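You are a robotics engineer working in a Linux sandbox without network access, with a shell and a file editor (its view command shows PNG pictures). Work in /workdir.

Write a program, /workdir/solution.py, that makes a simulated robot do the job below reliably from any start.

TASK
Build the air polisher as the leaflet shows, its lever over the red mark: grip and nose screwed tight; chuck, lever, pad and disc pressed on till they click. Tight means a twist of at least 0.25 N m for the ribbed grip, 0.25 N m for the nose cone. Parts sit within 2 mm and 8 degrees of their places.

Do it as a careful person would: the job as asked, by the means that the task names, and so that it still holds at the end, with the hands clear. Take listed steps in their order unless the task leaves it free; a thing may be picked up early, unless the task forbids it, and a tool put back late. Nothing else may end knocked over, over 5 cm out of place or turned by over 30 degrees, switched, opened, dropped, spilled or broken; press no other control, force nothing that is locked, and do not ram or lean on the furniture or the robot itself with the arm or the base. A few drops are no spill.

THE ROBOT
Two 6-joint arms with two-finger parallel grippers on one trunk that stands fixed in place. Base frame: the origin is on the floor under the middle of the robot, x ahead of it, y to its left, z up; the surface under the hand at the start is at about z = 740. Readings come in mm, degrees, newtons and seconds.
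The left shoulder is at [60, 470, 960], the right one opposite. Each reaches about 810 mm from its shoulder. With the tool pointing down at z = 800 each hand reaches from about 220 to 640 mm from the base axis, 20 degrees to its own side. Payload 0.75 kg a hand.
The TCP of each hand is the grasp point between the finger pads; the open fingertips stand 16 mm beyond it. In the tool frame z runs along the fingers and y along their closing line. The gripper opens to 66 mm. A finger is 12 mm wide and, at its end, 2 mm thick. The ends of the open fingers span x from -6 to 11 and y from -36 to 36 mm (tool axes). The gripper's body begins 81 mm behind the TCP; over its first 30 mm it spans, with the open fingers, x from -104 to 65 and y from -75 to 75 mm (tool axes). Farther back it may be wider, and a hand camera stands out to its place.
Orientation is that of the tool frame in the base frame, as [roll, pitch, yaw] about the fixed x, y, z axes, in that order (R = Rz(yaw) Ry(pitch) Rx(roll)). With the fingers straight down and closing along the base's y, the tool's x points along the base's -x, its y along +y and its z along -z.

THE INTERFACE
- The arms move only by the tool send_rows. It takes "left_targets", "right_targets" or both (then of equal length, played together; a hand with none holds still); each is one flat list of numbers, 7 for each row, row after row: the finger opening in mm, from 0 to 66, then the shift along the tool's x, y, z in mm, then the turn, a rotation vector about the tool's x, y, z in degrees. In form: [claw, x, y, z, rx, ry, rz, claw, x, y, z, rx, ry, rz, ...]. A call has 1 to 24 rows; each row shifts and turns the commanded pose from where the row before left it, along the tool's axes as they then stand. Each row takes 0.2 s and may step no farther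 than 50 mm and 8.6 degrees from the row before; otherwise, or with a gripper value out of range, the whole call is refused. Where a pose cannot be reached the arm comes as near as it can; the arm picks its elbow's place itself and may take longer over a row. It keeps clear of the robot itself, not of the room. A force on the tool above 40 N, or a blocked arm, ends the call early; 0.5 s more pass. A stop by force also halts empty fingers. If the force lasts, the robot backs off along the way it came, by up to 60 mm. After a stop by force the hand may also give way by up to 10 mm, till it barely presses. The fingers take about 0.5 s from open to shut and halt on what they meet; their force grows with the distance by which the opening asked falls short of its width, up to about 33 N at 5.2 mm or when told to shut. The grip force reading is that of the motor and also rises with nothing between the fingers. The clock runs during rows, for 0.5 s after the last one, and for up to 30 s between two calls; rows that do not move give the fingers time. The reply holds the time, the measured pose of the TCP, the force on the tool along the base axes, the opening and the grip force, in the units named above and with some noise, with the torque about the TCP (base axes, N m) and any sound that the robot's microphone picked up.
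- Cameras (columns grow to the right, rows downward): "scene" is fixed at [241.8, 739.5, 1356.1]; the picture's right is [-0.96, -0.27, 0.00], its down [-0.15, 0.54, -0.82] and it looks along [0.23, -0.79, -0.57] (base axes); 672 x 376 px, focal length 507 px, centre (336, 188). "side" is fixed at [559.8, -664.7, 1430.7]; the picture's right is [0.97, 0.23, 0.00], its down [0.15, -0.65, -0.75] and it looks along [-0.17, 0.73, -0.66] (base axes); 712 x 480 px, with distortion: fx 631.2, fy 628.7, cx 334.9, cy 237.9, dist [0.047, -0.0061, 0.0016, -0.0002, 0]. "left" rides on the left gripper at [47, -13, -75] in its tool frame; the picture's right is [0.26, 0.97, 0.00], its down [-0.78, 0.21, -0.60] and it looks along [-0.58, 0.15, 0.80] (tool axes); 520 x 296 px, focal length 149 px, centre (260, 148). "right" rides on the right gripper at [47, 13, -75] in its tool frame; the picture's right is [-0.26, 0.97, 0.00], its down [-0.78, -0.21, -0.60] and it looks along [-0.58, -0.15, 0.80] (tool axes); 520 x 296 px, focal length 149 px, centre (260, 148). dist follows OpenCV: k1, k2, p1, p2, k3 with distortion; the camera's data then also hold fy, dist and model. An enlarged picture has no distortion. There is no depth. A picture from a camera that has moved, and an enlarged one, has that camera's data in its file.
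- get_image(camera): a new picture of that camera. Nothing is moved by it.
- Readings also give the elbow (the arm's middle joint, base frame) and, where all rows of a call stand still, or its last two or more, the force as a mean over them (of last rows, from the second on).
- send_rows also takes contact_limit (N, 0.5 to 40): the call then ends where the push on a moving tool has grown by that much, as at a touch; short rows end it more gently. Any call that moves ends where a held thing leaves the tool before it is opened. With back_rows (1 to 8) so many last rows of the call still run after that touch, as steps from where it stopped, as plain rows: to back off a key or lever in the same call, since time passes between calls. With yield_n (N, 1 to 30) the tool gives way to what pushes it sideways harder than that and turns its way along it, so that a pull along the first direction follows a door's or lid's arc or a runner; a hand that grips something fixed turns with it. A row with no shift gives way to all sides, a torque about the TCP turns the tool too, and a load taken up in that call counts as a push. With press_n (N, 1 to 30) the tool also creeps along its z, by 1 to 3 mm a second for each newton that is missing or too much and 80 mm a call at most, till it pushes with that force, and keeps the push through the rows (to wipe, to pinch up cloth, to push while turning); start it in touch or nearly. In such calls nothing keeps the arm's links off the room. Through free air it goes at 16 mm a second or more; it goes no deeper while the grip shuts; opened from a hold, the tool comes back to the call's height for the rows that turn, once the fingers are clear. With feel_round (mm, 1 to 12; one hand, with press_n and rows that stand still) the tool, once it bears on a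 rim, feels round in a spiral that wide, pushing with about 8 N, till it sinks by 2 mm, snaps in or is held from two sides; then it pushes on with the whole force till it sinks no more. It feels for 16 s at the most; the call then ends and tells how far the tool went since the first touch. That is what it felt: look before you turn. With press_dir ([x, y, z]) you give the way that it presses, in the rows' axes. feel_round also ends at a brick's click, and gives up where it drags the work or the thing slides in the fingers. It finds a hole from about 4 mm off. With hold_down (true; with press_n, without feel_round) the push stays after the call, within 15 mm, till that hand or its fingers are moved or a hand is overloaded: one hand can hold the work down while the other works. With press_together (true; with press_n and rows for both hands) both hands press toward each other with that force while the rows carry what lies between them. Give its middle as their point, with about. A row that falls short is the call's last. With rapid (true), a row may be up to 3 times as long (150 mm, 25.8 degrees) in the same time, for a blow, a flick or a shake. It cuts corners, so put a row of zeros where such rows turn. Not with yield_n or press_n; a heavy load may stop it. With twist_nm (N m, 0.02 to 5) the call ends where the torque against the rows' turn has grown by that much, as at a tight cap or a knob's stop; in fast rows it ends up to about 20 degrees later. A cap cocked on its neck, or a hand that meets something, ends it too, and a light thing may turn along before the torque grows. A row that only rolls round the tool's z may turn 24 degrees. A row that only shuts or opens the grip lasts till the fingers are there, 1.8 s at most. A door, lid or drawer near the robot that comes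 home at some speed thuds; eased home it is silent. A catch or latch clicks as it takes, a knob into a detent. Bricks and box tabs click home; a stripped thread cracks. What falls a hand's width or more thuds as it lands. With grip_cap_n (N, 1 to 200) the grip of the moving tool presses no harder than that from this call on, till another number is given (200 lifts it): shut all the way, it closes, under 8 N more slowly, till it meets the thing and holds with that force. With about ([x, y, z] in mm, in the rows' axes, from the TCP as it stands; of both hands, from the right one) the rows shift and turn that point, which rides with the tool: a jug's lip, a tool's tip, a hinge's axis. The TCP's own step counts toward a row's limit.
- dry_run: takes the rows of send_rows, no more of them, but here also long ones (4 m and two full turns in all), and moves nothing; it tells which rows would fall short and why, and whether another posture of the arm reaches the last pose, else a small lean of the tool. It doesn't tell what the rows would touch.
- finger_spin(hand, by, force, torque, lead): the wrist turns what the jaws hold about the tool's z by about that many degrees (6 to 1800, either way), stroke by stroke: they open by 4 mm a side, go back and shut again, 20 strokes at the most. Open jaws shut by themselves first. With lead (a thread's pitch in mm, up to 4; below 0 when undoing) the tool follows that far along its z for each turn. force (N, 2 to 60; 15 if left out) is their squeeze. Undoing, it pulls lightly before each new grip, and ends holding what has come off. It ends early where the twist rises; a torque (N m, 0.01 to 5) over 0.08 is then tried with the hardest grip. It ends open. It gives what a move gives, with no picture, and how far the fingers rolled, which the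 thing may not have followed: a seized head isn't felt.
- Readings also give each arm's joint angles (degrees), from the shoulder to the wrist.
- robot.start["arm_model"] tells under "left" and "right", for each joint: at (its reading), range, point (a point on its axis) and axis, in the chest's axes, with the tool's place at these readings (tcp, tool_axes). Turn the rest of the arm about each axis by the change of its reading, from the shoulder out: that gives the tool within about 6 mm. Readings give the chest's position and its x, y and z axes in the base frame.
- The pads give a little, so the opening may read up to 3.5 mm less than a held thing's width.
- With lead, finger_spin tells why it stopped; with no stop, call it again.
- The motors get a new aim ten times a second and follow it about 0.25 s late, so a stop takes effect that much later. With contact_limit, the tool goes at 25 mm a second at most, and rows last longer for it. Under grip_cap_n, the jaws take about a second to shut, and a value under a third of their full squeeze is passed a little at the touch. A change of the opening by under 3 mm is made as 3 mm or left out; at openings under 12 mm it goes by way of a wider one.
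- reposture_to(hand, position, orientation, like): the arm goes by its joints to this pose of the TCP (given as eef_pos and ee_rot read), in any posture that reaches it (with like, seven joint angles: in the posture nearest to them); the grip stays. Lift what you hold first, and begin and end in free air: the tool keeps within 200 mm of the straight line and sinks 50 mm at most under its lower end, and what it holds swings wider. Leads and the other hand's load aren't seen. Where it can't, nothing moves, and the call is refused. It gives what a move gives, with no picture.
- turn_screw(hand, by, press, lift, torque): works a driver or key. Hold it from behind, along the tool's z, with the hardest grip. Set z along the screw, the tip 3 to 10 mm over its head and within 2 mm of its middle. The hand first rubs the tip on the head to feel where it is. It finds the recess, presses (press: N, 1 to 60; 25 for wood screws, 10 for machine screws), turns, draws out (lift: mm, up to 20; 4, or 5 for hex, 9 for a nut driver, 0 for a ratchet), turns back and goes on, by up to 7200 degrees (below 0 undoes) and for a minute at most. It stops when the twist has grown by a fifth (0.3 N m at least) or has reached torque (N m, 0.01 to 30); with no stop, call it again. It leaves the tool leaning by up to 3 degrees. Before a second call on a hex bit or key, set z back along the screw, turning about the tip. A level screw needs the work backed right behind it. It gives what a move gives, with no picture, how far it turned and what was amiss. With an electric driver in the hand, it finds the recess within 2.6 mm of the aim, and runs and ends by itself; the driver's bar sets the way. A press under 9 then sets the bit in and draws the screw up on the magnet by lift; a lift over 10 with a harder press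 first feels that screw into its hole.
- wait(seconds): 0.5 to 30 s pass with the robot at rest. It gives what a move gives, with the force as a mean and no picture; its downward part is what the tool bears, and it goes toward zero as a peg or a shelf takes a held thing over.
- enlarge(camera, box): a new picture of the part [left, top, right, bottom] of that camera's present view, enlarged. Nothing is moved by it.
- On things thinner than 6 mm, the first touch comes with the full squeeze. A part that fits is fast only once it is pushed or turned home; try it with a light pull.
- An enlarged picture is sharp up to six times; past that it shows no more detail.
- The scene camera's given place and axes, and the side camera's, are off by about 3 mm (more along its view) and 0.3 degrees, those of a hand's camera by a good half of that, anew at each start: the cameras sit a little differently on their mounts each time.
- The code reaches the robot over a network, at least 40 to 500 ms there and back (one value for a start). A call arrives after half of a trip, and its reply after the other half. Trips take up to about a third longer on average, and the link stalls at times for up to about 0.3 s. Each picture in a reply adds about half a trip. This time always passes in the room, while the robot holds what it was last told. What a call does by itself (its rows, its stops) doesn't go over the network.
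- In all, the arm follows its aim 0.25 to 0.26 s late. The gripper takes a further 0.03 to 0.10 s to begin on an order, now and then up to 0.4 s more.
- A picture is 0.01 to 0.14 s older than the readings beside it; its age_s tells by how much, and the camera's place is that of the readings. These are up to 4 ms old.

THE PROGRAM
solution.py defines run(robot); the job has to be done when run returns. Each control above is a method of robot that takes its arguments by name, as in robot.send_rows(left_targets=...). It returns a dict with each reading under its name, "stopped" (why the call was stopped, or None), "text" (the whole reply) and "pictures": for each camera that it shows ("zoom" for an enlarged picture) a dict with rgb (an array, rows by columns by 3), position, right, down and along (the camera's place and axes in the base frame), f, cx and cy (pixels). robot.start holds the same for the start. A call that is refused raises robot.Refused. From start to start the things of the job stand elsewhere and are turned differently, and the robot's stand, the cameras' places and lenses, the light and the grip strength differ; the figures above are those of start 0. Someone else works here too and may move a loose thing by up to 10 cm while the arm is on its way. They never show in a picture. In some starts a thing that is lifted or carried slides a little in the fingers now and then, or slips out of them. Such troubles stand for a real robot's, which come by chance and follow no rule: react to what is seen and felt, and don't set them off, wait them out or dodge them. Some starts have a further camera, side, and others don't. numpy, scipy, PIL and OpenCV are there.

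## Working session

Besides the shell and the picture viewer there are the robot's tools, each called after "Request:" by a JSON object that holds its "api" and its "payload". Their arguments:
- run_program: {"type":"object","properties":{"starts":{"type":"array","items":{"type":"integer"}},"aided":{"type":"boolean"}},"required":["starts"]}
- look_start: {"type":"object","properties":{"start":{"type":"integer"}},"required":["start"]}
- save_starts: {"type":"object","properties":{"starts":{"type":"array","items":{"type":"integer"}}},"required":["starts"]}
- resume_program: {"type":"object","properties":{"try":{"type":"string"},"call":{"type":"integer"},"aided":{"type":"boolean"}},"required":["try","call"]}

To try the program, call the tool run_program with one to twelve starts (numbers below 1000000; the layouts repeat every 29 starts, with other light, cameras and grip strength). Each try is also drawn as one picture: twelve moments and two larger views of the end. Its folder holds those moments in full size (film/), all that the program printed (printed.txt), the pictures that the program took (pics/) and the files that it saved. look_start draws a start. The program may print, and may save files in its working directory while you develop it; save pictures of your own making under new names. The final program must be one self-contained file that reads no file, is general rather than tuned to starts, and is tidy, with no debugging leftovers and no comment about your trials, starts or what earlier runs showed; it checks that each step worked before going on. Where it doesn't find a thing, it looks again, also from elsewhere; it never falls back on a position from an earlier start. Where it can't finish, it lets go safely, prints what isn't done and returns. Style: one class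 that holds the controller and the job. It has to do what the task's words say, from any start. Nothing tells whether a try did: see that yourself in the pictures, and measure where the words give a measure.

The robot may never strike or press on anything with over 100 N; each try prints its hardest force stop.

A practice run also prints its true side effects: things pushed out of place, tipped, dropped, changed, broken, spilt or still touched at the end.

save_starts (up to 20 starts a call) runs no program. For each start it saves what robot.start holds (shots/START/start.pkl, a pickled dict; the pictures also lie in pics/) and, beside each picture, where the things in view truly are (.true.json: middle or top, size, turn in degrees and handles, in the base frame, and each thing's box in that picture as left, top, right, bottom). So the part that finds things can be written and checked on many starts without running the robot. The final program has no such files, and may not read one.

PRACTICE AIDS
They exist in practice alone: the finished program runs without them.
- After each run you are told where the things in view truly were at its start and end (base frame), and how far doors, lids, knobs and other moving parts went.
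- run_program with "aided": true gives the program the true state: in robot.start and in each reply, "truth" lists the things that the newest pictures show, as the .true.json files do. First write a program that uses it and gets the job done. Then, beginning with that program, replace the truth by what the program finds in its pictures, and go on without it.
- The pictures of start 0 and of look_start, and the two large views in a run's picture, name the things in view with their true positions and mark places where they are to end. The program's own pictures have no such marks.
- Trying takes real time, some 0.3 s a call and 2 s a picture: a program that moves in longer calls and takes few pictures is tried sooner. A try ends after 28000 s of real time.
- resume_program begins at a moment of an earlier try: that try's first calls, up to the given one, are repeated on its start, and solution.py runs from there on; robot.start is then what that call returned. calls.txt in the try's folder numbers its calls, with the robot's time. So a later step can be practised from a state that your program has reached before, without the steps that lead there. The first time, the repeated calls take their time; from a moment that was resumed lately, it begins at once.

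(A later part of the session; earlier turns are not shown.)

```bash
cd /workdir && cat src/e_chain.py src/f_plan.py src/c_parts.py; cat dev/harness.py dev/x2.py
```

```text
# ---------------------------------------------------------------- arm kinematics

JOINTS = [0, 1, 3, 4, 5, 6]
WRIST = (0, 0, -200)
REACH = 598.0


def chain_of(start, hand):
    """The arm's joint axes in the base frame, at the angles that its model gives."""
    model, chest = start["arm_model"][hand], pose(start["chest position"], square(np.transpose(start["chest axes"])))
    return SimpleNamespace(
        angles=np.array(model["at"])[JOINTS] * DEG, limits=np.array(model["range"])[JOINTS] * DEG,
        points=carry(chest, np.array(model["point"])[JOINTS]), axes=unit(np.array(model["axis"])[JOINTS] @ chest[:3, :3].T),
        tool=chest @ pose(model["tcp"], square(np.transpose(model["tool_axes"]))))


def forward(chain, angles):
    """The tool's pose, and the twist along its own axes for a turn of each joint."""
    place, axes, points = np.eye(4), [], []
    for axis, point, change in zip(chain.axes, chain.points, angles - chain.angles):
        axes.append(place[:3, :3] @ axis)
        points.append(carry(place, point))
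        rotation = turn(axis * change)
        place = place @ pose(point - rotation @ point, rotation)
    place = place @ chain.tool
    shifts = np.cross(axes, place[:3, 3] - np.array(points))
    return place, np.vstack([(shifts @ place[:3, :3]).T, (np.array(axes) @ place[:3, :3]).T])


def backward(chain, target, angles):
    """Joint angles for a pose, from nearby ones, and by how many mm they miss it."""
    scale = np.array([1, 1, 1, 200, 200, 200])
    for _ in range(40):
        place, jacobian = forward(chain, angles)
        gap, slope = twist_between(place, target) * scale, jacobian * scale[:, None]
        if np.linalg.norm(gap) < 0.005:
            break
        change = np.linalg.solve(slope.T @ slope + 4 * np.eye(6), slope.T @ gap)
        angles = angles + change * min(1, 0.4 / np.abs(change).max())
    return angles, np.linalg.norm(gap)


# ---------------------------------------------------------------- the steps of the leaflet

OPEN = 66.0
ROOMS = (20, 9)
TIP = np.array([3.5, 0, 12.5])
PAD = np.array([2.5, 0, 7.0])
HEEL = np.array([7.2, 0, 16.0])
AXIS, PIN_HOLE = (0, 0, 0), (20, 0, 0)
PIN_TOP, SHAFT_TOP = ("pin", (0, 0, 70)), ("rotor", (0, 0, 91))


def step(name, width, spot, held_at, base, seat, mates, **options):
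    """One part's way into the polisher.

    The jaws take it by width, with their spot at its point held_at. It ends at seat on the part base.
    On the way each mate, (its point, another part, that part's point), has to meet. The options:
    keyed     its turn matters
    flat      the jaws have to close along its y
    higher    other points to hold it at, where the hand lacks room
    spare     height and width (along its x) of a hold from which it can be passed to the other hand
    squeeze   the cap on the grip of a soft part
    aside     from where it comes down beside the assembly
    let_go    how high over its seat it is released
    screwed   it has to be turned till tight
    pressed   it has to click: where the fingertips push on it, and how far apart
    """
    usual = dict(keyed=False, flat=False, higher=[], spare=(held_at[2], width), squeeze=None, aside=None, let_go=0.7,
                 screwed=False, pressed=None)
    return SimpleNamespace(name=name, width=width, spot=spot, held_at=np.array(held_at, float), base=base,
                           seat=seat if np.ndim(seat) == 2 else pose(seat), mates=mates, **{**usual, **options})


def vane_step(index):
    slot = pose(yaw=index * np.pi / 2)
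    return step(f"vane {index + 1}", 3, TIP, (-3.4, 0, 36), "rotor", slot @ pose((-10.2, 0, 0)),
                [(AXIS, "rotor", carry(slot, (-11.5, 0, 40)))],
                keyed=True, flat=True, spare=(10, 9.2), aside=(-10, 0, 0), let_go=13)


STEPS = {each.name: each for each in [
    step("tail", 47.8, TIP, (0, 0, 23), "fixture", (0, 0, 32), [((0, 0, -22), "fixture", (0, 0, 28))],
         keyed=True, spare=(7, 55.8)),
    step("lower bearing", 22, TIP, (0, 0, 10), "tail", (0, 0, 27), [(AXIS, "tail", (0, 0, 31))], spare=(4, 22)),
    step("ring", 56.4, TIP, (0, 0, 6.6), "tail", (0, 0, 15), [(AXIS, "tail", (0, 0, 31))]),
    step("pin", 5, PAD, (0, 0, 48), "tail", (20, 0, 17), [(AXIS, "tail", (20, 0, 31))], higher=[(0, 0, 60)], spare=(18, 5)),
    step("lower plate", 47.8, TIP, (0, 0, 6.6), "tail", (0, 0, 31),
         [(PIN_HOLE, *PIN_TOP), (AXIS, "lower bearing", (0, 0, 12))], keyed=True),
    step("rotor", 8, PAD, (0, 0, 66), "tail", (0, 0, 39), [((0, 0, -11), "lower bearing", (0, 0, 12))], spare=(22, 29.8)),
    step("cylinder", 47.8, PAD, (0, 0, 30), "tail", (0, 0, 39), [(PIN_HOLE, *PIN_TOP), ((-0.7, 0, 0), "rotor", (0, 0, 40))],
         keyed=True, spare=(13, 47.8)),
    *map(vane_step, range(4)),
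    step("upper plate", 47.8, TIP, (0, 0, 6.6), "tail", (0, 0, 79), [(PIN_HOLE, *PIN_TOP)], keyed=True),
    step("upper bearing", 22, TIP, (0, 0, 10), "tail", (0, 0, 79), [(AXIS, *SHAFT_TOP), (AXIS, "upper plate", (0, 0, 8))],
         spare=(4, 22), let_go=4),
    step("spacer", 16, TIP, (0, 0, 11), "tail", (0, 0, 91), [(AXIS, *SHAFT_TOP)], spare=(4, 16), let_go=2),
    step("grip", 56.4, PAD, (0, 0, 65), "tail", (0, 0, 23), [(AXIS, "upper plate", (0, 0, 8))],
         spare=(30, 56.4), let_go=4.5, screwed=True),
    step("nose", 56.4, TIP, (0, 0, 19), "tail", (0, 0, 88), [((0, 0, 5), "spacer", (0, 0, 16)), (AXIS, "grip", (0, 0, 76))],
         spare=(16, 56.4), let_go=4.5, screwed=True),
    step("lever", 12, PAD, (-3, 0, 35), "fixture", (-36, 0, 47), [((0, 0, -12), "tail", (-36, 0, 15))],
         keyed=True, flat=True, higher=[(-5.2, 0, 48), (-7.5, 0, 61)], spare=(8, 4), aside=(-10, 0, 0), let_go=1.2,
         pressed=((-8.8, 0, 68.7), 4)),
    step("chuck", 19.8, PAD, (0, 0, 22), "tail", (0, 0, 119), [(AXIS, *SHAFT_TOP)],
         spare=(6, 18), let_go=1.2, pressed=((0, 0, 27), 11)),
    step("pad", 46, TIP, (0, 0, 17), "chuck", (0, 0, 27), [((0, 0, -12), "chuck", (0, 0, 27))],
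         spare=(4, 16), squeeze=5, let_go=1.2, pressed=((0, 0, 20), 16)),
    step("disc", 50.8, TIP, (0, 0, 6), "pad", (0, 0, 20), [((0, 0, -5), "pad", (0, 0, 20))],
         spare=(4, 50.8), let_go=1.2, pressed=((0, 0, 8), 16)),
]}


def hold_of(plan, axes, **changes):
    """A step with a way to hold its part: grasp is the tool's pose in the part's frame, room how far the jaws open past it."""
    hold = SimpleNamespace(**{"passing": False, "cost": 0.0, "room": 20, **vars(plan), **changes})
    hold.grasp, hold.opening = pose(hold.held_at - axes @ hold.spot, axes), min(OPEN, hold.width + hold.room)
    return hold


def usual_holds(plan, arm):
    """The holds from which a part can be put in."""
    azimuths = np.array((0, 180)[:1 + plan.name.startswith("vane")] if plan.flat else range(0, 360, 10)) * DEG
    return [hold_of(plan, leaning(azimuth, lean * DEG), arm=arm, held_at=np.multiply(point, (np.cos(azimuth), 1, 1)),
                    room=room, cost=((lean - 30) / 15) ** 2 + 2 * rank + 6 * (room < 20))
            for azimuth, lean, (rank, point), room in product(azimuths, range(20, 46, 5), enumerate([plan.held_at, *plan.higher]), ROOMS)]


def spare_holds(plan, arm, up):
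    """Holds from any side, for a part whose frame has the given way up; the other hand has to take it from them."""
    azimuths = np.arange(0, 360, 15) * DEG + (0 if plan.flat else np.arctan2(up[1], up[0]))
    return [hold_of(plan, leaning(azimuth, lean * DEG) @ turn(UP * roll), arm=arm, passing=True, spot=spot, room=room,
                    held_at=UP * plan.spare[0], width=plan.width if plan.flat and abs(np.sin(azimuth)) < 0.5 else plan.spare[1],
                    cost=2 * (spot is TIP) + 3 * (room < 20) + 8 * plan.flat * abs(np.sin(2 * azimuth)))
            for azimuth, lean, roll, spot, room in product(azimuths, range(15, 180, 15), (0, np.pi), (PAD, TIP), ROOMS)
            if not plan.flat or abs(np.sin(2 * azimuth)) < 0.6]


def cheapest(holds, surcharge):
    """The hold whose cost and surcharge are least together; None where all are infinite."""
    best, least = None, np.inf
    for hold in sorted(holds, key=lambda hold: hold.cost):
        if hold.cost < least and (total := hold.cost + surcharge(hold)) < least:
            best, least = hold, total
    return best and SimpleNamespace(**{**vars(best), "cost": least})


# ---------------------------------------------------------------- the kit

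TABLE = 740.0
BOARD_TOP = 16.0


def upper(level):
    return lambda start, end: max(start[2], end[2]) > level


def rotor_slots():
    lines = []
    for quarter in range(4):
        place = pose(yaw=quarter * np.pi / 2)
        slot = carry(place, [(14.6, -1.8, 0), (5.8, -1.8, 0), (5.8, 1.8, 0), (14.6, 1.8, 0)])[:, :2]
        lines.append(mark(list(slot), 40, closed=False))
        lines.append(piece([segment(*carry(place, [(14.9, y, 1), (14.9, y, 38.5)]), place[:3, 0]) for y in (-1.8, 1.8)]))
    return lines


def lever_bar(low, high, shift_low, shift_high, half, thick):
    return block([(shift + x, y, z) for shift, z in ((shift_low, low), (shift_high, high))
                  for x in (-thick, thick) for y in (-half, half)], lambda start, end: start[2] != end[2] or start[2] > 50)


def finger_edges(side):
    lines = [((7.2, 0, 16), (-0.7, -0.05, 15.65)), ((-2.5, 0.15, 13.4), (-22.9, 5.9, -43.6)),
             ((0.7, 2.2, -4.5), (-15.5, 6.65, -49.9)), ((8.3, 2.95, 14.5), (15.7, 19.1, -22.7))]
    return shape(piece([segment(*(np.array(line) * (1, side, 1)), UP) for line in lines]))


def finger_body(side):
    """A little more than the finger hides: its blade, and its knuckle with the carriage."""
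    blade = [(x, y, 16.8) for x in (-2.5, 9) for y in (-0.6, 2.9)] + [(20.4, 4.8, -39), (20, 27.2, -39)]
    blade += [(x, y, -58) for x in (-30, 20) for y in (6.5, 28)]
    knuckle = [(x, y, z) for x, z in ((19, -39), (24.5, -47), (24.5, -58), (24, -81), (-25, -81), (-25, -58)) for y in (6, 28.5)]
    return shape(*[block(np.array(corners) * (1, side, 1)) for corners in (blade, knuckle)])


FINGER = finger_body(1)
HAND = shape(prism(rectangle(-33, 33, -75, 75), -100, -74), prism(rectangle(-34, 32, -33, 33), -225, -100),
             prism(rectangle(-104, -30, -27, 27), -138, -96), prism(rectangle(30, 63, -27, 27), -98, -68))
LATTICE = np.mgrid[-100:65:12, -72:75:12, -220:-68:12].reshape(3, -1).T
HAND_POINTS = np.concatenate([HAND.skin[::2], LATTICE[gaps_to(HAND, LATTICE) < 0]])
CORNERS = np.array([(x, y, 16.0) for x in (-0.7, 7.2) for y in (-0.5, 0.5)])
BOLTS = [(x, y) for x in (-33, 33) for y in (-39, 39)]
SHAPES = {
    "board": shape(prism(rectangle(-105, 105, -100, 100), -BOARD_TOP, 0)),
    "stand": shape(lathe([(6, 0), (11, 0), (11, 12), (6, 12)])),
    "fixture": shape(
        prism(rectangle(-44, 44, -50, 50), 0, 7.7, seen=upper(1)),
        lathe([(0, 8), (27, 8), (27, 27.1), (26, 28), (0, 28)], plain=(3,)),
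        mark(hexagon(24.6, start=np.pi / 6), 28), mark([(-29, 0), (-42, -9), (-42, 9)], 8),
        *[prism(hexagon(8.0, bolt, np.pi / 6), 9, 13, seen=upper(10)) for bolt in BOLTS]),
    "tail": shape(
        lathe([(0, 0), (27.9, 0), (27.9, 14.8), (23.9, 15), (23.9, 30.2), (23.1, 31.2), (11.2, 31), (11.2, 27.2), (0, 27.2)], plain=(3, 4)),
        prism(hexagon(24.0, start=np.pi / 6), -22, 0),
        prism(rectangle(-42.8, -26, -8.9, 8.9), 0, 14.9), mark(rectangle(-38.5, -33.5, -5, 5), 15), hole(2.5, 31.1, (20, 0))),
    "ring": shape(lathe([(24.5, 0), (28.2, 0), (28.2, 8), (24.5, 7.8)])),
    "pin": shape(lathe([(0, 0), (1.5, 0), (2.5, 1), (2.5, 69), (1.5, 70), (0, 70)], plain=(1, 2, 3))),
    "bearing": shape(lathe([(4.2, 0), (11, 0), (11, 11.2), (10.2, 12), (4.8, 12), (4.2, 11.3)], plain=(3, 4)),
                     hole(9.2, 12, (0, 0)), hole(6.3, 12, (0, 0))),
    "plate": shape(lathe([(11.5, 0), (23.9, 0), (23.9, 7.7), (11.5, 7.6)]), hole(2.7, 8, (20, 0))),
    "rotor": shape(lathe([(0, -11), (3, -11), (4, -10), (4, 0), (14.9, 0), (14.9, 39.6), (4, 40), (4, 89.5), (2.8, 91), (0, 91)],
                         plain=(1, 2, 3, 7)), *rotor_slots()),
    "cylinder": shape(lathe([(17, 0), (23.9, 0), (23.9, 40), (17, 40)], plain=(0, 3)),
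                      hole(18.5, 40, (-1.5, 0)), hole(2.7, 40, (20, 0)), hole(18.5, 0, (-1.5, 0), -1), hole(2.7, 0, (20, 0), -1)),
    "vane": shape(prism(rectangle(-4.6, 4.6, -1.5, 1.5), 0, 39)),
    "spacer": shape(lathe([(4.3, 0), (8, 0), (8, 15.7), (4.3, 15.7)])),
    "grip": shape(lathe([(25.2, 0), (28.2, 0), (28.1, 76), (25.4, 76.1)])),
    "nose": shape(lathe([(12, 0), (24.2, 0), (24.2, 11.2), (28.3, 11.2), (28.3, 21.5), (14, 30.1), (8.7, 30.1), (8.7, 5), (12, 5)],
                        plain=(2, 7, 8), unseen=(4,))),
    "lever": shape(lever_bar(-12, 0, 0, 0, 4.5, 2), lever_bar(0, 18, 0, 0, 6, 2), lever_bar(18, 68.7, 0, -8.8, 6, 2)),
    "chuck": shape(lathe([(4.2, 0), (9, 0), (9, 16), (9.9, 16), (9.9, 27), (3.2, 27)], plain=(2,))),
    "pad": shape(lathe([(0, -12), (2.3, -12), (3, -11.3), (3, 0), (8, 0), (8, 10), (23, 15), (23, 20), (5.8, 20), (5.8, 15), (0, 15)],
                       plain=(2, 9), unseen=(5,))),
    "disc": shape(lathe([(0, -5), (4.9, -5), (5.6, -4.3), (5.6, 0), (24.5, 0), (25.4, 0.8), (25.4, 6.4), (23.9, 8), (0, 8)],
                        plain=(2, 3, 4, 7))),
}

EVEN = ("ring", "pin", "bearing", "plate", "cylinder", "vane", "spacer", "grip")

# Where the parts stand on their boards: shape, x, y, z of the shape's origin, and turn in degrees.
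BOARDS = {
    "left": {
        "pin": ("pin", 77, -70, -12, 0), "rotor": ("rotor", 73, -12, 0, 0), "cylinder": ("cylinder", 75, 62, 0, 0),
        "lower bearing": ("bearing", -77, -12, 0, 0), "upper bearing": ("bearing", -23, -12, 0, 0),
        "spacer": ("spacer", 23, -12, 0, 0),
        "lower plate": ("plate", -75, 62, 0, 0), "upper plate": ("plate", -1, 62, 0, 0),
        **{f"vane {k + 1}": ("vane", -77 + 36 * k, -70.5, -11, -90) for k in range(4)},
    },
    "right": {
        "tail": ("tail", -62.7, 65, 11, 0), "ring": ("ring", -75, -75, 0, 0), "grip": ("grip", 77, -71, 0, 0),
        "nose": ("nose", 13, 25, 0, 0), "chuck": ("chuck", -67, -6, 0, 0), "disc": ("disc", 0, -69, 12, 0),
        "pad": ("pad", 77, 13, 0, 0), "lever": ("lever", 79, 77, 1, 0), "stand": ("stand", 0, -69, 0, 0),
    },
}


def hand_points(opening):
    finger = FINGER.skin + (0, opening / 2, 0)
    return np.concatenate([HAND_POINTS, finger, finger * (1, -1, 1)])


def hand_gap(points, opening):
    """How near points (in the tool frame) come to the hand."""
    points = np.column_stack([points[:, 0], abs(points[:, 1]), points[:, 2]])
    return min(gaps_to(HAND, points).min(), gaps_to(FINGER, points - (0, opening / 2, 0)).min())


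def clearance(place, opening, points):
    """How near points come to the hand while it comes down to a pose."""
    return hand_gap(carry(inverse(place), (points - UP * np.arange(0, 100, 8)[:, None, None]).reshape(-1, 3)), opening)


# ---- development harness
import pickle, os, time, traceback, sys
np.set_printoptions(precision=2, suppress=True, linewidth=400)
class Counted:
    def __init__(s, robot, n): s.r, s.n, s.start, s.Refused = robot, n, robot.start, robot.Refused
    def __getattr__(s, k):
        f = getattr(s.r, k)
        def call(**a):
            r = f(**a); s.n += 1
            extra = [l for l in r['text'].split('\n') if not l.startswith(('time', 'left_', 'right_', 'chest', 'truth', 'stops so far', 'left joints', 'right joints'))]
            if k not in ('enlarge', 'get_image') and extra: say('   #%d' % s.n, ' | '.join(extra)[:300])
            return r
        return call
LOG = open('log.txt', 'w')
_print = print
def say(*a):
    _print(*a, file=LOG, flush=True)
def print(*a):
    say('!!', *a)
    if 'trying again' not in str(a[0]): _print(*a)
_agreement = agreement; LAST = []
def agreement(samples):
    r = _agreement(samples); LAST[:] = [samples, r]; return r
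class Dev(Polisher):
    quiet = 0
    def draw(self, view, things):
        ss = visible_edges(view, things, self.covers(view))
        if not hasattr(view, 'dev'):
            view.dev = cv2.resize(np.ascontiguousarray(view.rgb[..., ::-1]), None, fx=2, fy=2, interpolation=cv2.INTER_CUBIC)
            os.makedirs('ov', exist_ok=True)
            pickle.dump(dict(rgb=view.rgb, f=view.f, centre=view.centre, camera=world(view.camera), things={k: (t.kind, world(t)) for k, t in self.things.items()},
                         fingers=[world(f) for a in self.arms.values() for f in a.fingers], tools=[world(a.tool) for a in self.arms.values()]), open('ov/%04d.pkl' % view.n, 'wb'))
        for s in ss:
            for p, g in zip(linearise(s, [])[0], _agreement([s])):
                cv2.circle(view.dev, tuple(int(x) for x in np.rint(p * 2 + .5)), 1, (0, 255, 0) if g > .3 else (255, 0, 255), -1)
        cv2.imwrite('ov/%04d.jpg' % view.n, view.dev, [1, 88])
        a = _agreement(ss)
        return '#%d%s n=%d %.2f' % (view.n, view.hand, len(a), a.mean() if len(a) else 0)
    def names(self, things): return ','.join(t.name for t in things) if len(things) < 3 else things[0].name + '+%d' % (len(things) - 1)
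    def fit(self, view, things, *a, **k):
        r = super().fit(view, things, *a, **k)
        if not self.quiet and things: say('      fit', self.names(things), self.draw(view, things), '' if r >= SEEN else 'X %.2f' % r)
        return r
    def adopt(self, outcomes):
        b = super().adopt(outcomes); self.last = (len(outcomes), [o is b for o in outcomes].index(True), [int(o.evidence) for o in outcomes]); return b
    def refit(self, views, things, *a):
        self.quiet += 1
        try: r = super().refit(views, things, *a)
        finally: self.quiet -= 1
        say('      refit', self.names(things), *[self.draw(v, things) for v in views], '' if self.last[0] == len(views) and max(self.last[2]) - min(self.last[2]) < 4 else ('WIDE' if self.last[1] >= len(views) else 'kept%d' % self.last[1], self.last[2]), '' if r >= SEEN else 'X'); return r
    def pick_guess(self, views, root, *a, **k):
        self.quiet += 1
        try: r = super().pick_guess(views, root, *a, **k)
        finally: self.quiet -= 1
        say('      guess', root.name, *[self.draw(v, self.standing_on(root)) for v in views], self.last[1], self.last[2], 'at', middle(root).round(), 'tilt %.0f yaw %.0f' % (tilt_of(world(root)) / DEG, yaw_of(world(root)) / DEG)); return r
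    def look(self, arm, *a):
        v = super().look(arm, *a); v.n = self.robot.n; v.hand = arm.hand[0].upper(); return v
    def settle(self, arm, point, goal, *a, **k):
        n = self.robot.n; r = super().settle(arm, point, goal, *a, **k)
        say('    settle', self.robot.n - n, 'calls', carry(world(arm.tool), point) - goal); return r
    def steer(self, arm, point, goal, *a, **k):
        g = carry(world(arm.tool), point) - goal; super().steer(arm, point, goal, *a, **k)
        say('        steer #%d' % self.robot.n, arm.hand[0], g.round(1), '->', (carry(world(arm.tool), point) - goal).round(1), 'F', self.reply[arm.hand + '_wrist_force'])
    def grip(self, arm, claw, *a, **k):
        r = super().grip(arm, claw, *a, **k); say('    grip #%d' % self.robot.n, arm.hand[0], round(claw, 1), arm.width); return r
    def travel(self, arm, target, *a):
        super().travel(arm, target, *a); say('    travel #%d' % self.robot.n, arm.hand[0], target[:3, 3].round(), 'off', (world(arm.tool) - target)[:3, 3].round(), 'q', (arm.angles / DEG).round())
    def choose_hold(self, plan):
        t = time.time(); h = super().choose_hold(plan); P = world(self.things[plan.name]) @ h.grasp
        say('   hold', h.arm.hand, 'PASS' * h.passing, 'cost %.1f lean %.0f az %.0f world-lean %.0f' % (h.cost, 180 - tilt_of(h.grasp) / DEG, azimuth_of(h.grasp) / DEG, 180 - tilt_of(P) / DEG), 'at', h.held_at, 'spot', h.spot.round(1), 'room', h.room, '%.0fs' % (time.time() - t)); return h
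    def see_held(self, arm, views):
        a = arm.held.local; super().see_held(arm, views); b = arm.held.local
        d, r = carry(b, arm.hold.held_at) - carry(a, arm.hold.held_at), turn_of(b @ inverse(a)) / DEG
        if np.abs(d).max() > 1.5 or np.abs(r).max() > 3: say('    SLID', d, r)
    def enter(self, arm, mate):
        say('   enter', mate[1]); super().enter(arm, mate); say('   in', self.height_over(arm, mate))
    def insert(self, arm, plan):
        super().insert(arm, plan); say('   down', (inverse(self.seat_of(plan)) @ world(arm.held))[:3, 3], self.reply[arm.hand + '_wrist_force'])
    def is_seated(self, plan):
        off = inverse(self.seat_of(plan)) @ world(self.things[plan.name]); r = super().is_seated(plan)
        say('  placed', plan.name, off[:3, 3], turn_of(off) / DEG, r, 'tail yaw %.1f' % (yaw_of(self.things['tail'].local) / DEG)); return r
    def is_sunk(self, *a):
        r = super().is_sunk(*a); say('  sunk', r); return r
    def twist_on(self, arm, plan):
        r = super().twist_on(arm, plan); say('    twist #%d %.2f az %.0f' % (self.robot.n, r, azimuth_of(world(arm.tool)) / DEG), (carry(world(arm.tool), plan.spot) - carry(self.seat_of(plan), plan.held_at)).round(1), self.reply[arm.hand + '_wrist_force']); return r
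    def see_lift(self, arm, plan):
        r = super().see_lift(arm, plan); say('   lift %.1f' % r); return r
    def press(self, arm, point, limit):
        a = carry(world(arm.tool), point); n = self.robot.n; super().press(arm, point, limit); say('   press', limit, self.robot.n - n, 'calls', (carry(world(arm.tool), point) - a).round(1), 'clicked', self.clicked)
    def seek(self, part):
        say('  SEEK', part.name, middle(part).round()); t = time.time(); super().seek(part); say('  FOUND', middle(part).round(1), 'tilt %.0f' % (tilt_of(world(part)) / DEG), '%.0fs' % (time.time() - t))
    def pass_on(self, giver):
        say('  PASS ON'); r = super().pass_on(giver); say('  PASSED'); return r
def run(robot):
    t0 = time.time(); name = None
    if RESUME:
        n, state = pickle.load(open(RESUME, 'rb')); job = Dev.__new__(Dev); job.__dict__.update(state); job.robot = Counted(robot, n)
        job.__dict__.setdefault('sightings', [])
        for t in job.things.values(): t.form = SHAPES[t.kind]
    else:
        job = Dev(Counted(robot, 0)); job.done = []
    def snap(name):
        job.done.append(name)
        pickle.dump((job.robot.n, {k: v for k, v in job.__dict__.items() if k != 'robot'}), open('snap_%s.pkl' % name.replace(' ', '_'), 'wb'))
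    job.mark = None
    try:
        for name, stage in job.stages():
            name = name.replace('finding the parts', 'survey').replace('turning the slot for', 'turn')
            if UNTIL in job.done: break
            if name in job.done: continue
            say('== %s at call %d, time %.0f, real %.0f' % (name, job.robot.n, job.reply['time'], time.time() - t0))
            if not job.persist(name, stage):
                print('GAVE UP', name); break
            snap(name)
            if name == 'survey':
                say('   offsets', *[(a.offsets / DEG).round(1) for a in job.arms.values()])
                for k in ('left board', 'right board', 'fixture'): say('  ', k, world(job.things[k])[:3, 3], round(yaw_of(world(job.things[k])) / DEG, 1))
        if AFTER: AFTER(job)
        if UNTIL == 'all': say('== withdraw at call', job.robot.n); job.persist('withdraw', job.withdraw)
    except Exception:
        print('FAILED in', name, traceback.format_exc()[-700:])
    print('done', job.done[-1:], 'calls', job.robot.n, 'real', round(time.time() - t0))
AFTER = None
def nominal(self, plan):
    if plan.base == 'fixture' or among(self.things[plan.base], self.stack()): return world(self.things[plan.base]) @ plan.seat
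    if plan.base == 'rotor': return world(self.things['fixture']) @ pose((-10.2, 0, 71))
    return nominal(self, STEPS[plan.base]) @ plan.seat
Dev.seat_of = nominal
def AFTER(job):
    """drop a part on purpose, recover it up to a usual hold, then lay it down"""
    key = int(abs(job.robot.start['left_eef_pos'][0] * 10 + job.robot.start['right_eef_pos'][1] * 10)); rng = np.random.default_rng(key + SEED); out = []
    for name in rng.permutation(DROPS)[:COUNT]:
        name = str(name); plan = STEPS[name]; part = job.things[name]; say('== drop %s at call %d' % (name, job.robot.n))
        def drop():
            if job.holder() is not None and not job.grips(job.holder().hold): return True
            arm = job.holder() or job.fetch(plan); P = world(arm.tool)
            job.glide(arm, job.raised(arm, P, rng.uniform(790, 880)))
            if rng.random() < 0.3:
                job.park(job.other(arm))
                job.travel(arm, shifted(world(arm.tool), rng.uniform(0, 0.6) * (np.array([470, 0, 0]) - P[:3, 3]) * (1, 1, 0)))
            job.glide(arm, world(arm.tool) @ pose(rotation=turn(rng.normal(0, 0.05, 3))))
            job.grip(arm, min(OPEN, arm.width + 12)); job.grip(arm, 0.0); return True
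        def regain():
            job.goes += 1; arm = job.holder()
            if arm is not None and not job.grips(arm.hold): job.release(arm, plan)
            arm = job.holder() or job.fetch(plan)
            if arm.hold.passing or job.seat_strain(arm.hold, inverse(arm.held.local)) == np.inf: arm = job.pass_on(arm); job.note_ = 'P'
            job.park(job.other(arm), -arm.side * 30)
            T = pose((380, arm.side * 60, 900), yaw=job.bearing(arm, np.array([380, arm.side * 60, 0])) - azimuth_of(inverse(part.local))) @ inverse(part.local)
            job.travel(arm, T); job.loosen(part, job.slide(arm, (1.5, 0.2, 1.5), (0.5, 3, 0.5)))
            job.see_held(arm, job.both_look(arm, middle(part), 50 + size_of(part.form)))
            say('  HELD', twist_between(arm.hold.grasp, inverse(part.local))[:3], twist_between(arm.hold.grasp, inverse(part.local))[3:] / DEG); return True
        job.goes, job.note_ = 0, ''
        ok = job.persist(name, drop) and job.persist(name, regain)
        out.append('%s:%s%s%d' % (name, 'ok' if ok else 'FAIL', job.note_, job.goes)); say('RESULT', out[-1])
        if job.holder() is not None:
            job.persist('down', lambda: job.put_down(job.holder()) or True)
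        if ok:
            try: job.seek(part)
            except RuntimeError as e: out.append('(unseen after put down)')
    print(' '.join(out))
DROPS = ['rotor', 'pin', 'vane 1', 'vane 4', 'lever', 'lever', 'pin', 'tail', 'cylinder', 'chuck', 'pad', 'grip', 'spacer', 'disc', 'nose', 'ring', 'lower bearing', 'upper plate']; DROPS = sorted(set(DROPS)); COUNT = 6; SEED = 0
```

```bash
cd /workdir && cat dev/lg.sh; grep -n "RESULT\|^== \|!!" runs/034_start8/log.txt | cut -c1-200 | head -60; grep -n "short\|would meet\|can't" runs/034_start8/log.txt | cut -c1-330 | head -30
```

```text
#!/bin/bash
# lg.sh RUN stage [pattern-to-drop]
awk -v s="== $2 at" 'index($0,s)==1{p=1;print;next} /^==/{p=0} p' /workdir/runs/$1/log.txt | sed "s/np.float64//g; s/  */ /g; s/\[ /[/g; s/ \]/]/g; s/\. / /g; s/\.\]/]/g; s/^ //; s/^steer //" | grep -vE "${3:-zzzz}" | cut -c1-${4:-130}
1:== survey at call 0, time 0, real 0
19:== drop pin at call 12
90:RESULT pin:okP1
111:== drop tail at call 119
166:RESULT tail:ok1
195:== drop nose at call 210
246:RESULT nose:ok1
268:== drop grip at call 302
320:RESULT grip:ok1
343:== drop upper plate at call 395
404:RESULT upper plate:ok1
421:== drop vane 4 at call 468
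425:!! vane 4: the left arm's way is not free; trying again
427:!! vane 4: the left arm's way is not free; trying again
432:!! vane 4: stopped in row 19 (left hand): the force on the tool passed its limit at 43 N (the readings are from after the stop); the commanded pose is now the measured one; trying again
437:!! vane 4: stopped in row 18 (left hand): the force on the tool passed its limit at 46 N (the readings are from after the stop); the commanded pose is now the measured one; trying again
442:!! vane 4: stopped in row 21 (left hand): the force on the tool passed its limit at 40 N (the readings are from after the stop); the commanded pose is now the measured one; trying again
446:!! vane 4: stopped in row 18 (left hand): the force on the tool passed its limit at 42 N (the readings are from after the stop); the commanded pose is now the measured one; trying again
462:!! vane 4: the left arm's way is not free; trying again
464:!! vane 4: the left arm's way is not free; trying again
484:!! vane 4: the vane 4 is out of reach; trying again
503:!! vane 4: the vane 4 is out of reach; trying again
522:!! vane 4: the vane 4 is out of reach; trying again
546:!! vane 4: the vane 4 is out of reach; trying again
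547:RESULT vane 4:FAIL0
548:!! pin:okP1 tail:ok1 nose:ok1 grip:ok1 upper plate:ok1 (unseen after put down) vane 4:FAIL0
549:!! done ['survey'] calls 611 real 1134
405:   #455 left hand out of reach, approached as far as the arm can: row 8 (row 8: the arm can't take that pose from this posture; short by 14.0 mm and 0.0 degrees)
413:   #463 left hand out of reach, approached as far as the arm can: row 1 (row 1: the arm can't take that pose from this posture; short by 6.0 mm and 0.0 degrees)
417:   #466 left hand out of reach, approached as far as the arm can: row 4 (row 4: the arm can't take that pose from this posture; short by 7.0 mm and 0.0 degrees)
418:   #467 left hand out of reach, approached as far as the arm can: row 16 (row 16: joint 4, 6 at its end (1 is at the shoulder); short by 3.0 mm and 0.0 degrees)
423:   #470 left hand out of reach, approached as far as the arm can: row 8 (row 8: joint 6 at its end (1 is at the shoulder); short by 9.0 mm and 2.0 degrees)
424:   #471 left hand out of reach, approached as far as the arm can: row 13 (row 13: the arm would meet the robot's body; short by 9.0 mm and 1.0 degrees)
426:   #472 left hand out of reach, approached as far as the arm can: row 1 (row 1: the arm would meet the robot's body; short by 5.0 mm and 1.0 degrees)
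429:   #475 left hand out of reach, approached as far as the arm can: row 22 (row 22: joint 6 at its end (1 is at the shoulder); short by 11.0 mm and 2.0 degrees)
430:   #476 left hand out of reach, approached as far as the arm can: row 1 (row 1: joint 6 at its end (1 is at the shoulder); short by 14.0 mm and 2.0 degrees)
434:   #480 left hand out of reach, approached as far as the arm can: row 7 (row 7: joint 6 at its end (1 is at the shoulder); short by 9.0 mm and 1.0 degrees)
435:   #481 left hand out of reach, approached as far as the arm can: row 4 (row 4: joint 6 at its end (1 is at the shoulder); short by 14.0 mm and 2.0 degrees)
439:   #485 left hand out of reach, approached as far as the arm can: row 6 (row 6: joint 6 at its end (1 is at the shoulder); short by 11.0 mm and 1.0 degrees)
440:   #486 left hand out of reach, approached as far as the arm can: row 11 (row 11: joint 6 at its end (1 is at the shoulder); short by 4.0 mm and 2.0 degrees)
444:   #492 left hand out of reach, approached as far as the arm can: row 6 (row 6: joint 6 at its end (1 is at the shoulder); short by 9.0 mm and 2.0 degrees)
448:   #497 left hand out of reach, approached as far as the arm can: row 7 (row 7: joint 6 at its end (1 is at the shoulder); short by 4.0 mm and 2.0 degrees)
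449:   #499 left hand out of reach, approached as far as the arm can: row 12 (row 12: joint 4 at its end (1 is at the shoulder); short by 12.0 mm and 3.0 degrees)
453:   #502 left hand out of reach, approached as far as the arm can: row 2 (row 2: joint 4 at its end (1 is at the shoulder); short by 7.0 mm and 1.0 degrees)
454:   #504 left hand out of reach, approached as far as the arm can: row 1 (row 1: joint 4 at its end (1 is at the shoulder); short by 8.0 mm and 2.0 degrees)
460:   #507 left hand out of reach, approached as far as the arm can: row 1 (row 1: joint 4 at its end (1 is at the shoulder); short by 12.0 mm and 3.0 degrees)
461:   #508 left hand out of reach, approached as far as the arm can: row 7 (row 7: the arm would meet the robot's body; short by 38.0 mm and 5.0 degrees)
463:   #509 left hand out of reach, approached as far as the arm can: row 1 (row 1: the arm would meet the robot's body; short by 5.0 mm and 1.0 degrees)
466:   #513 left hand out of reach, approached as far as the arm can: row 12 (row 12: joint 4, 6 at its end (1 is at the shoulder); short by 8.0 mm and 2.0 degrees)
```

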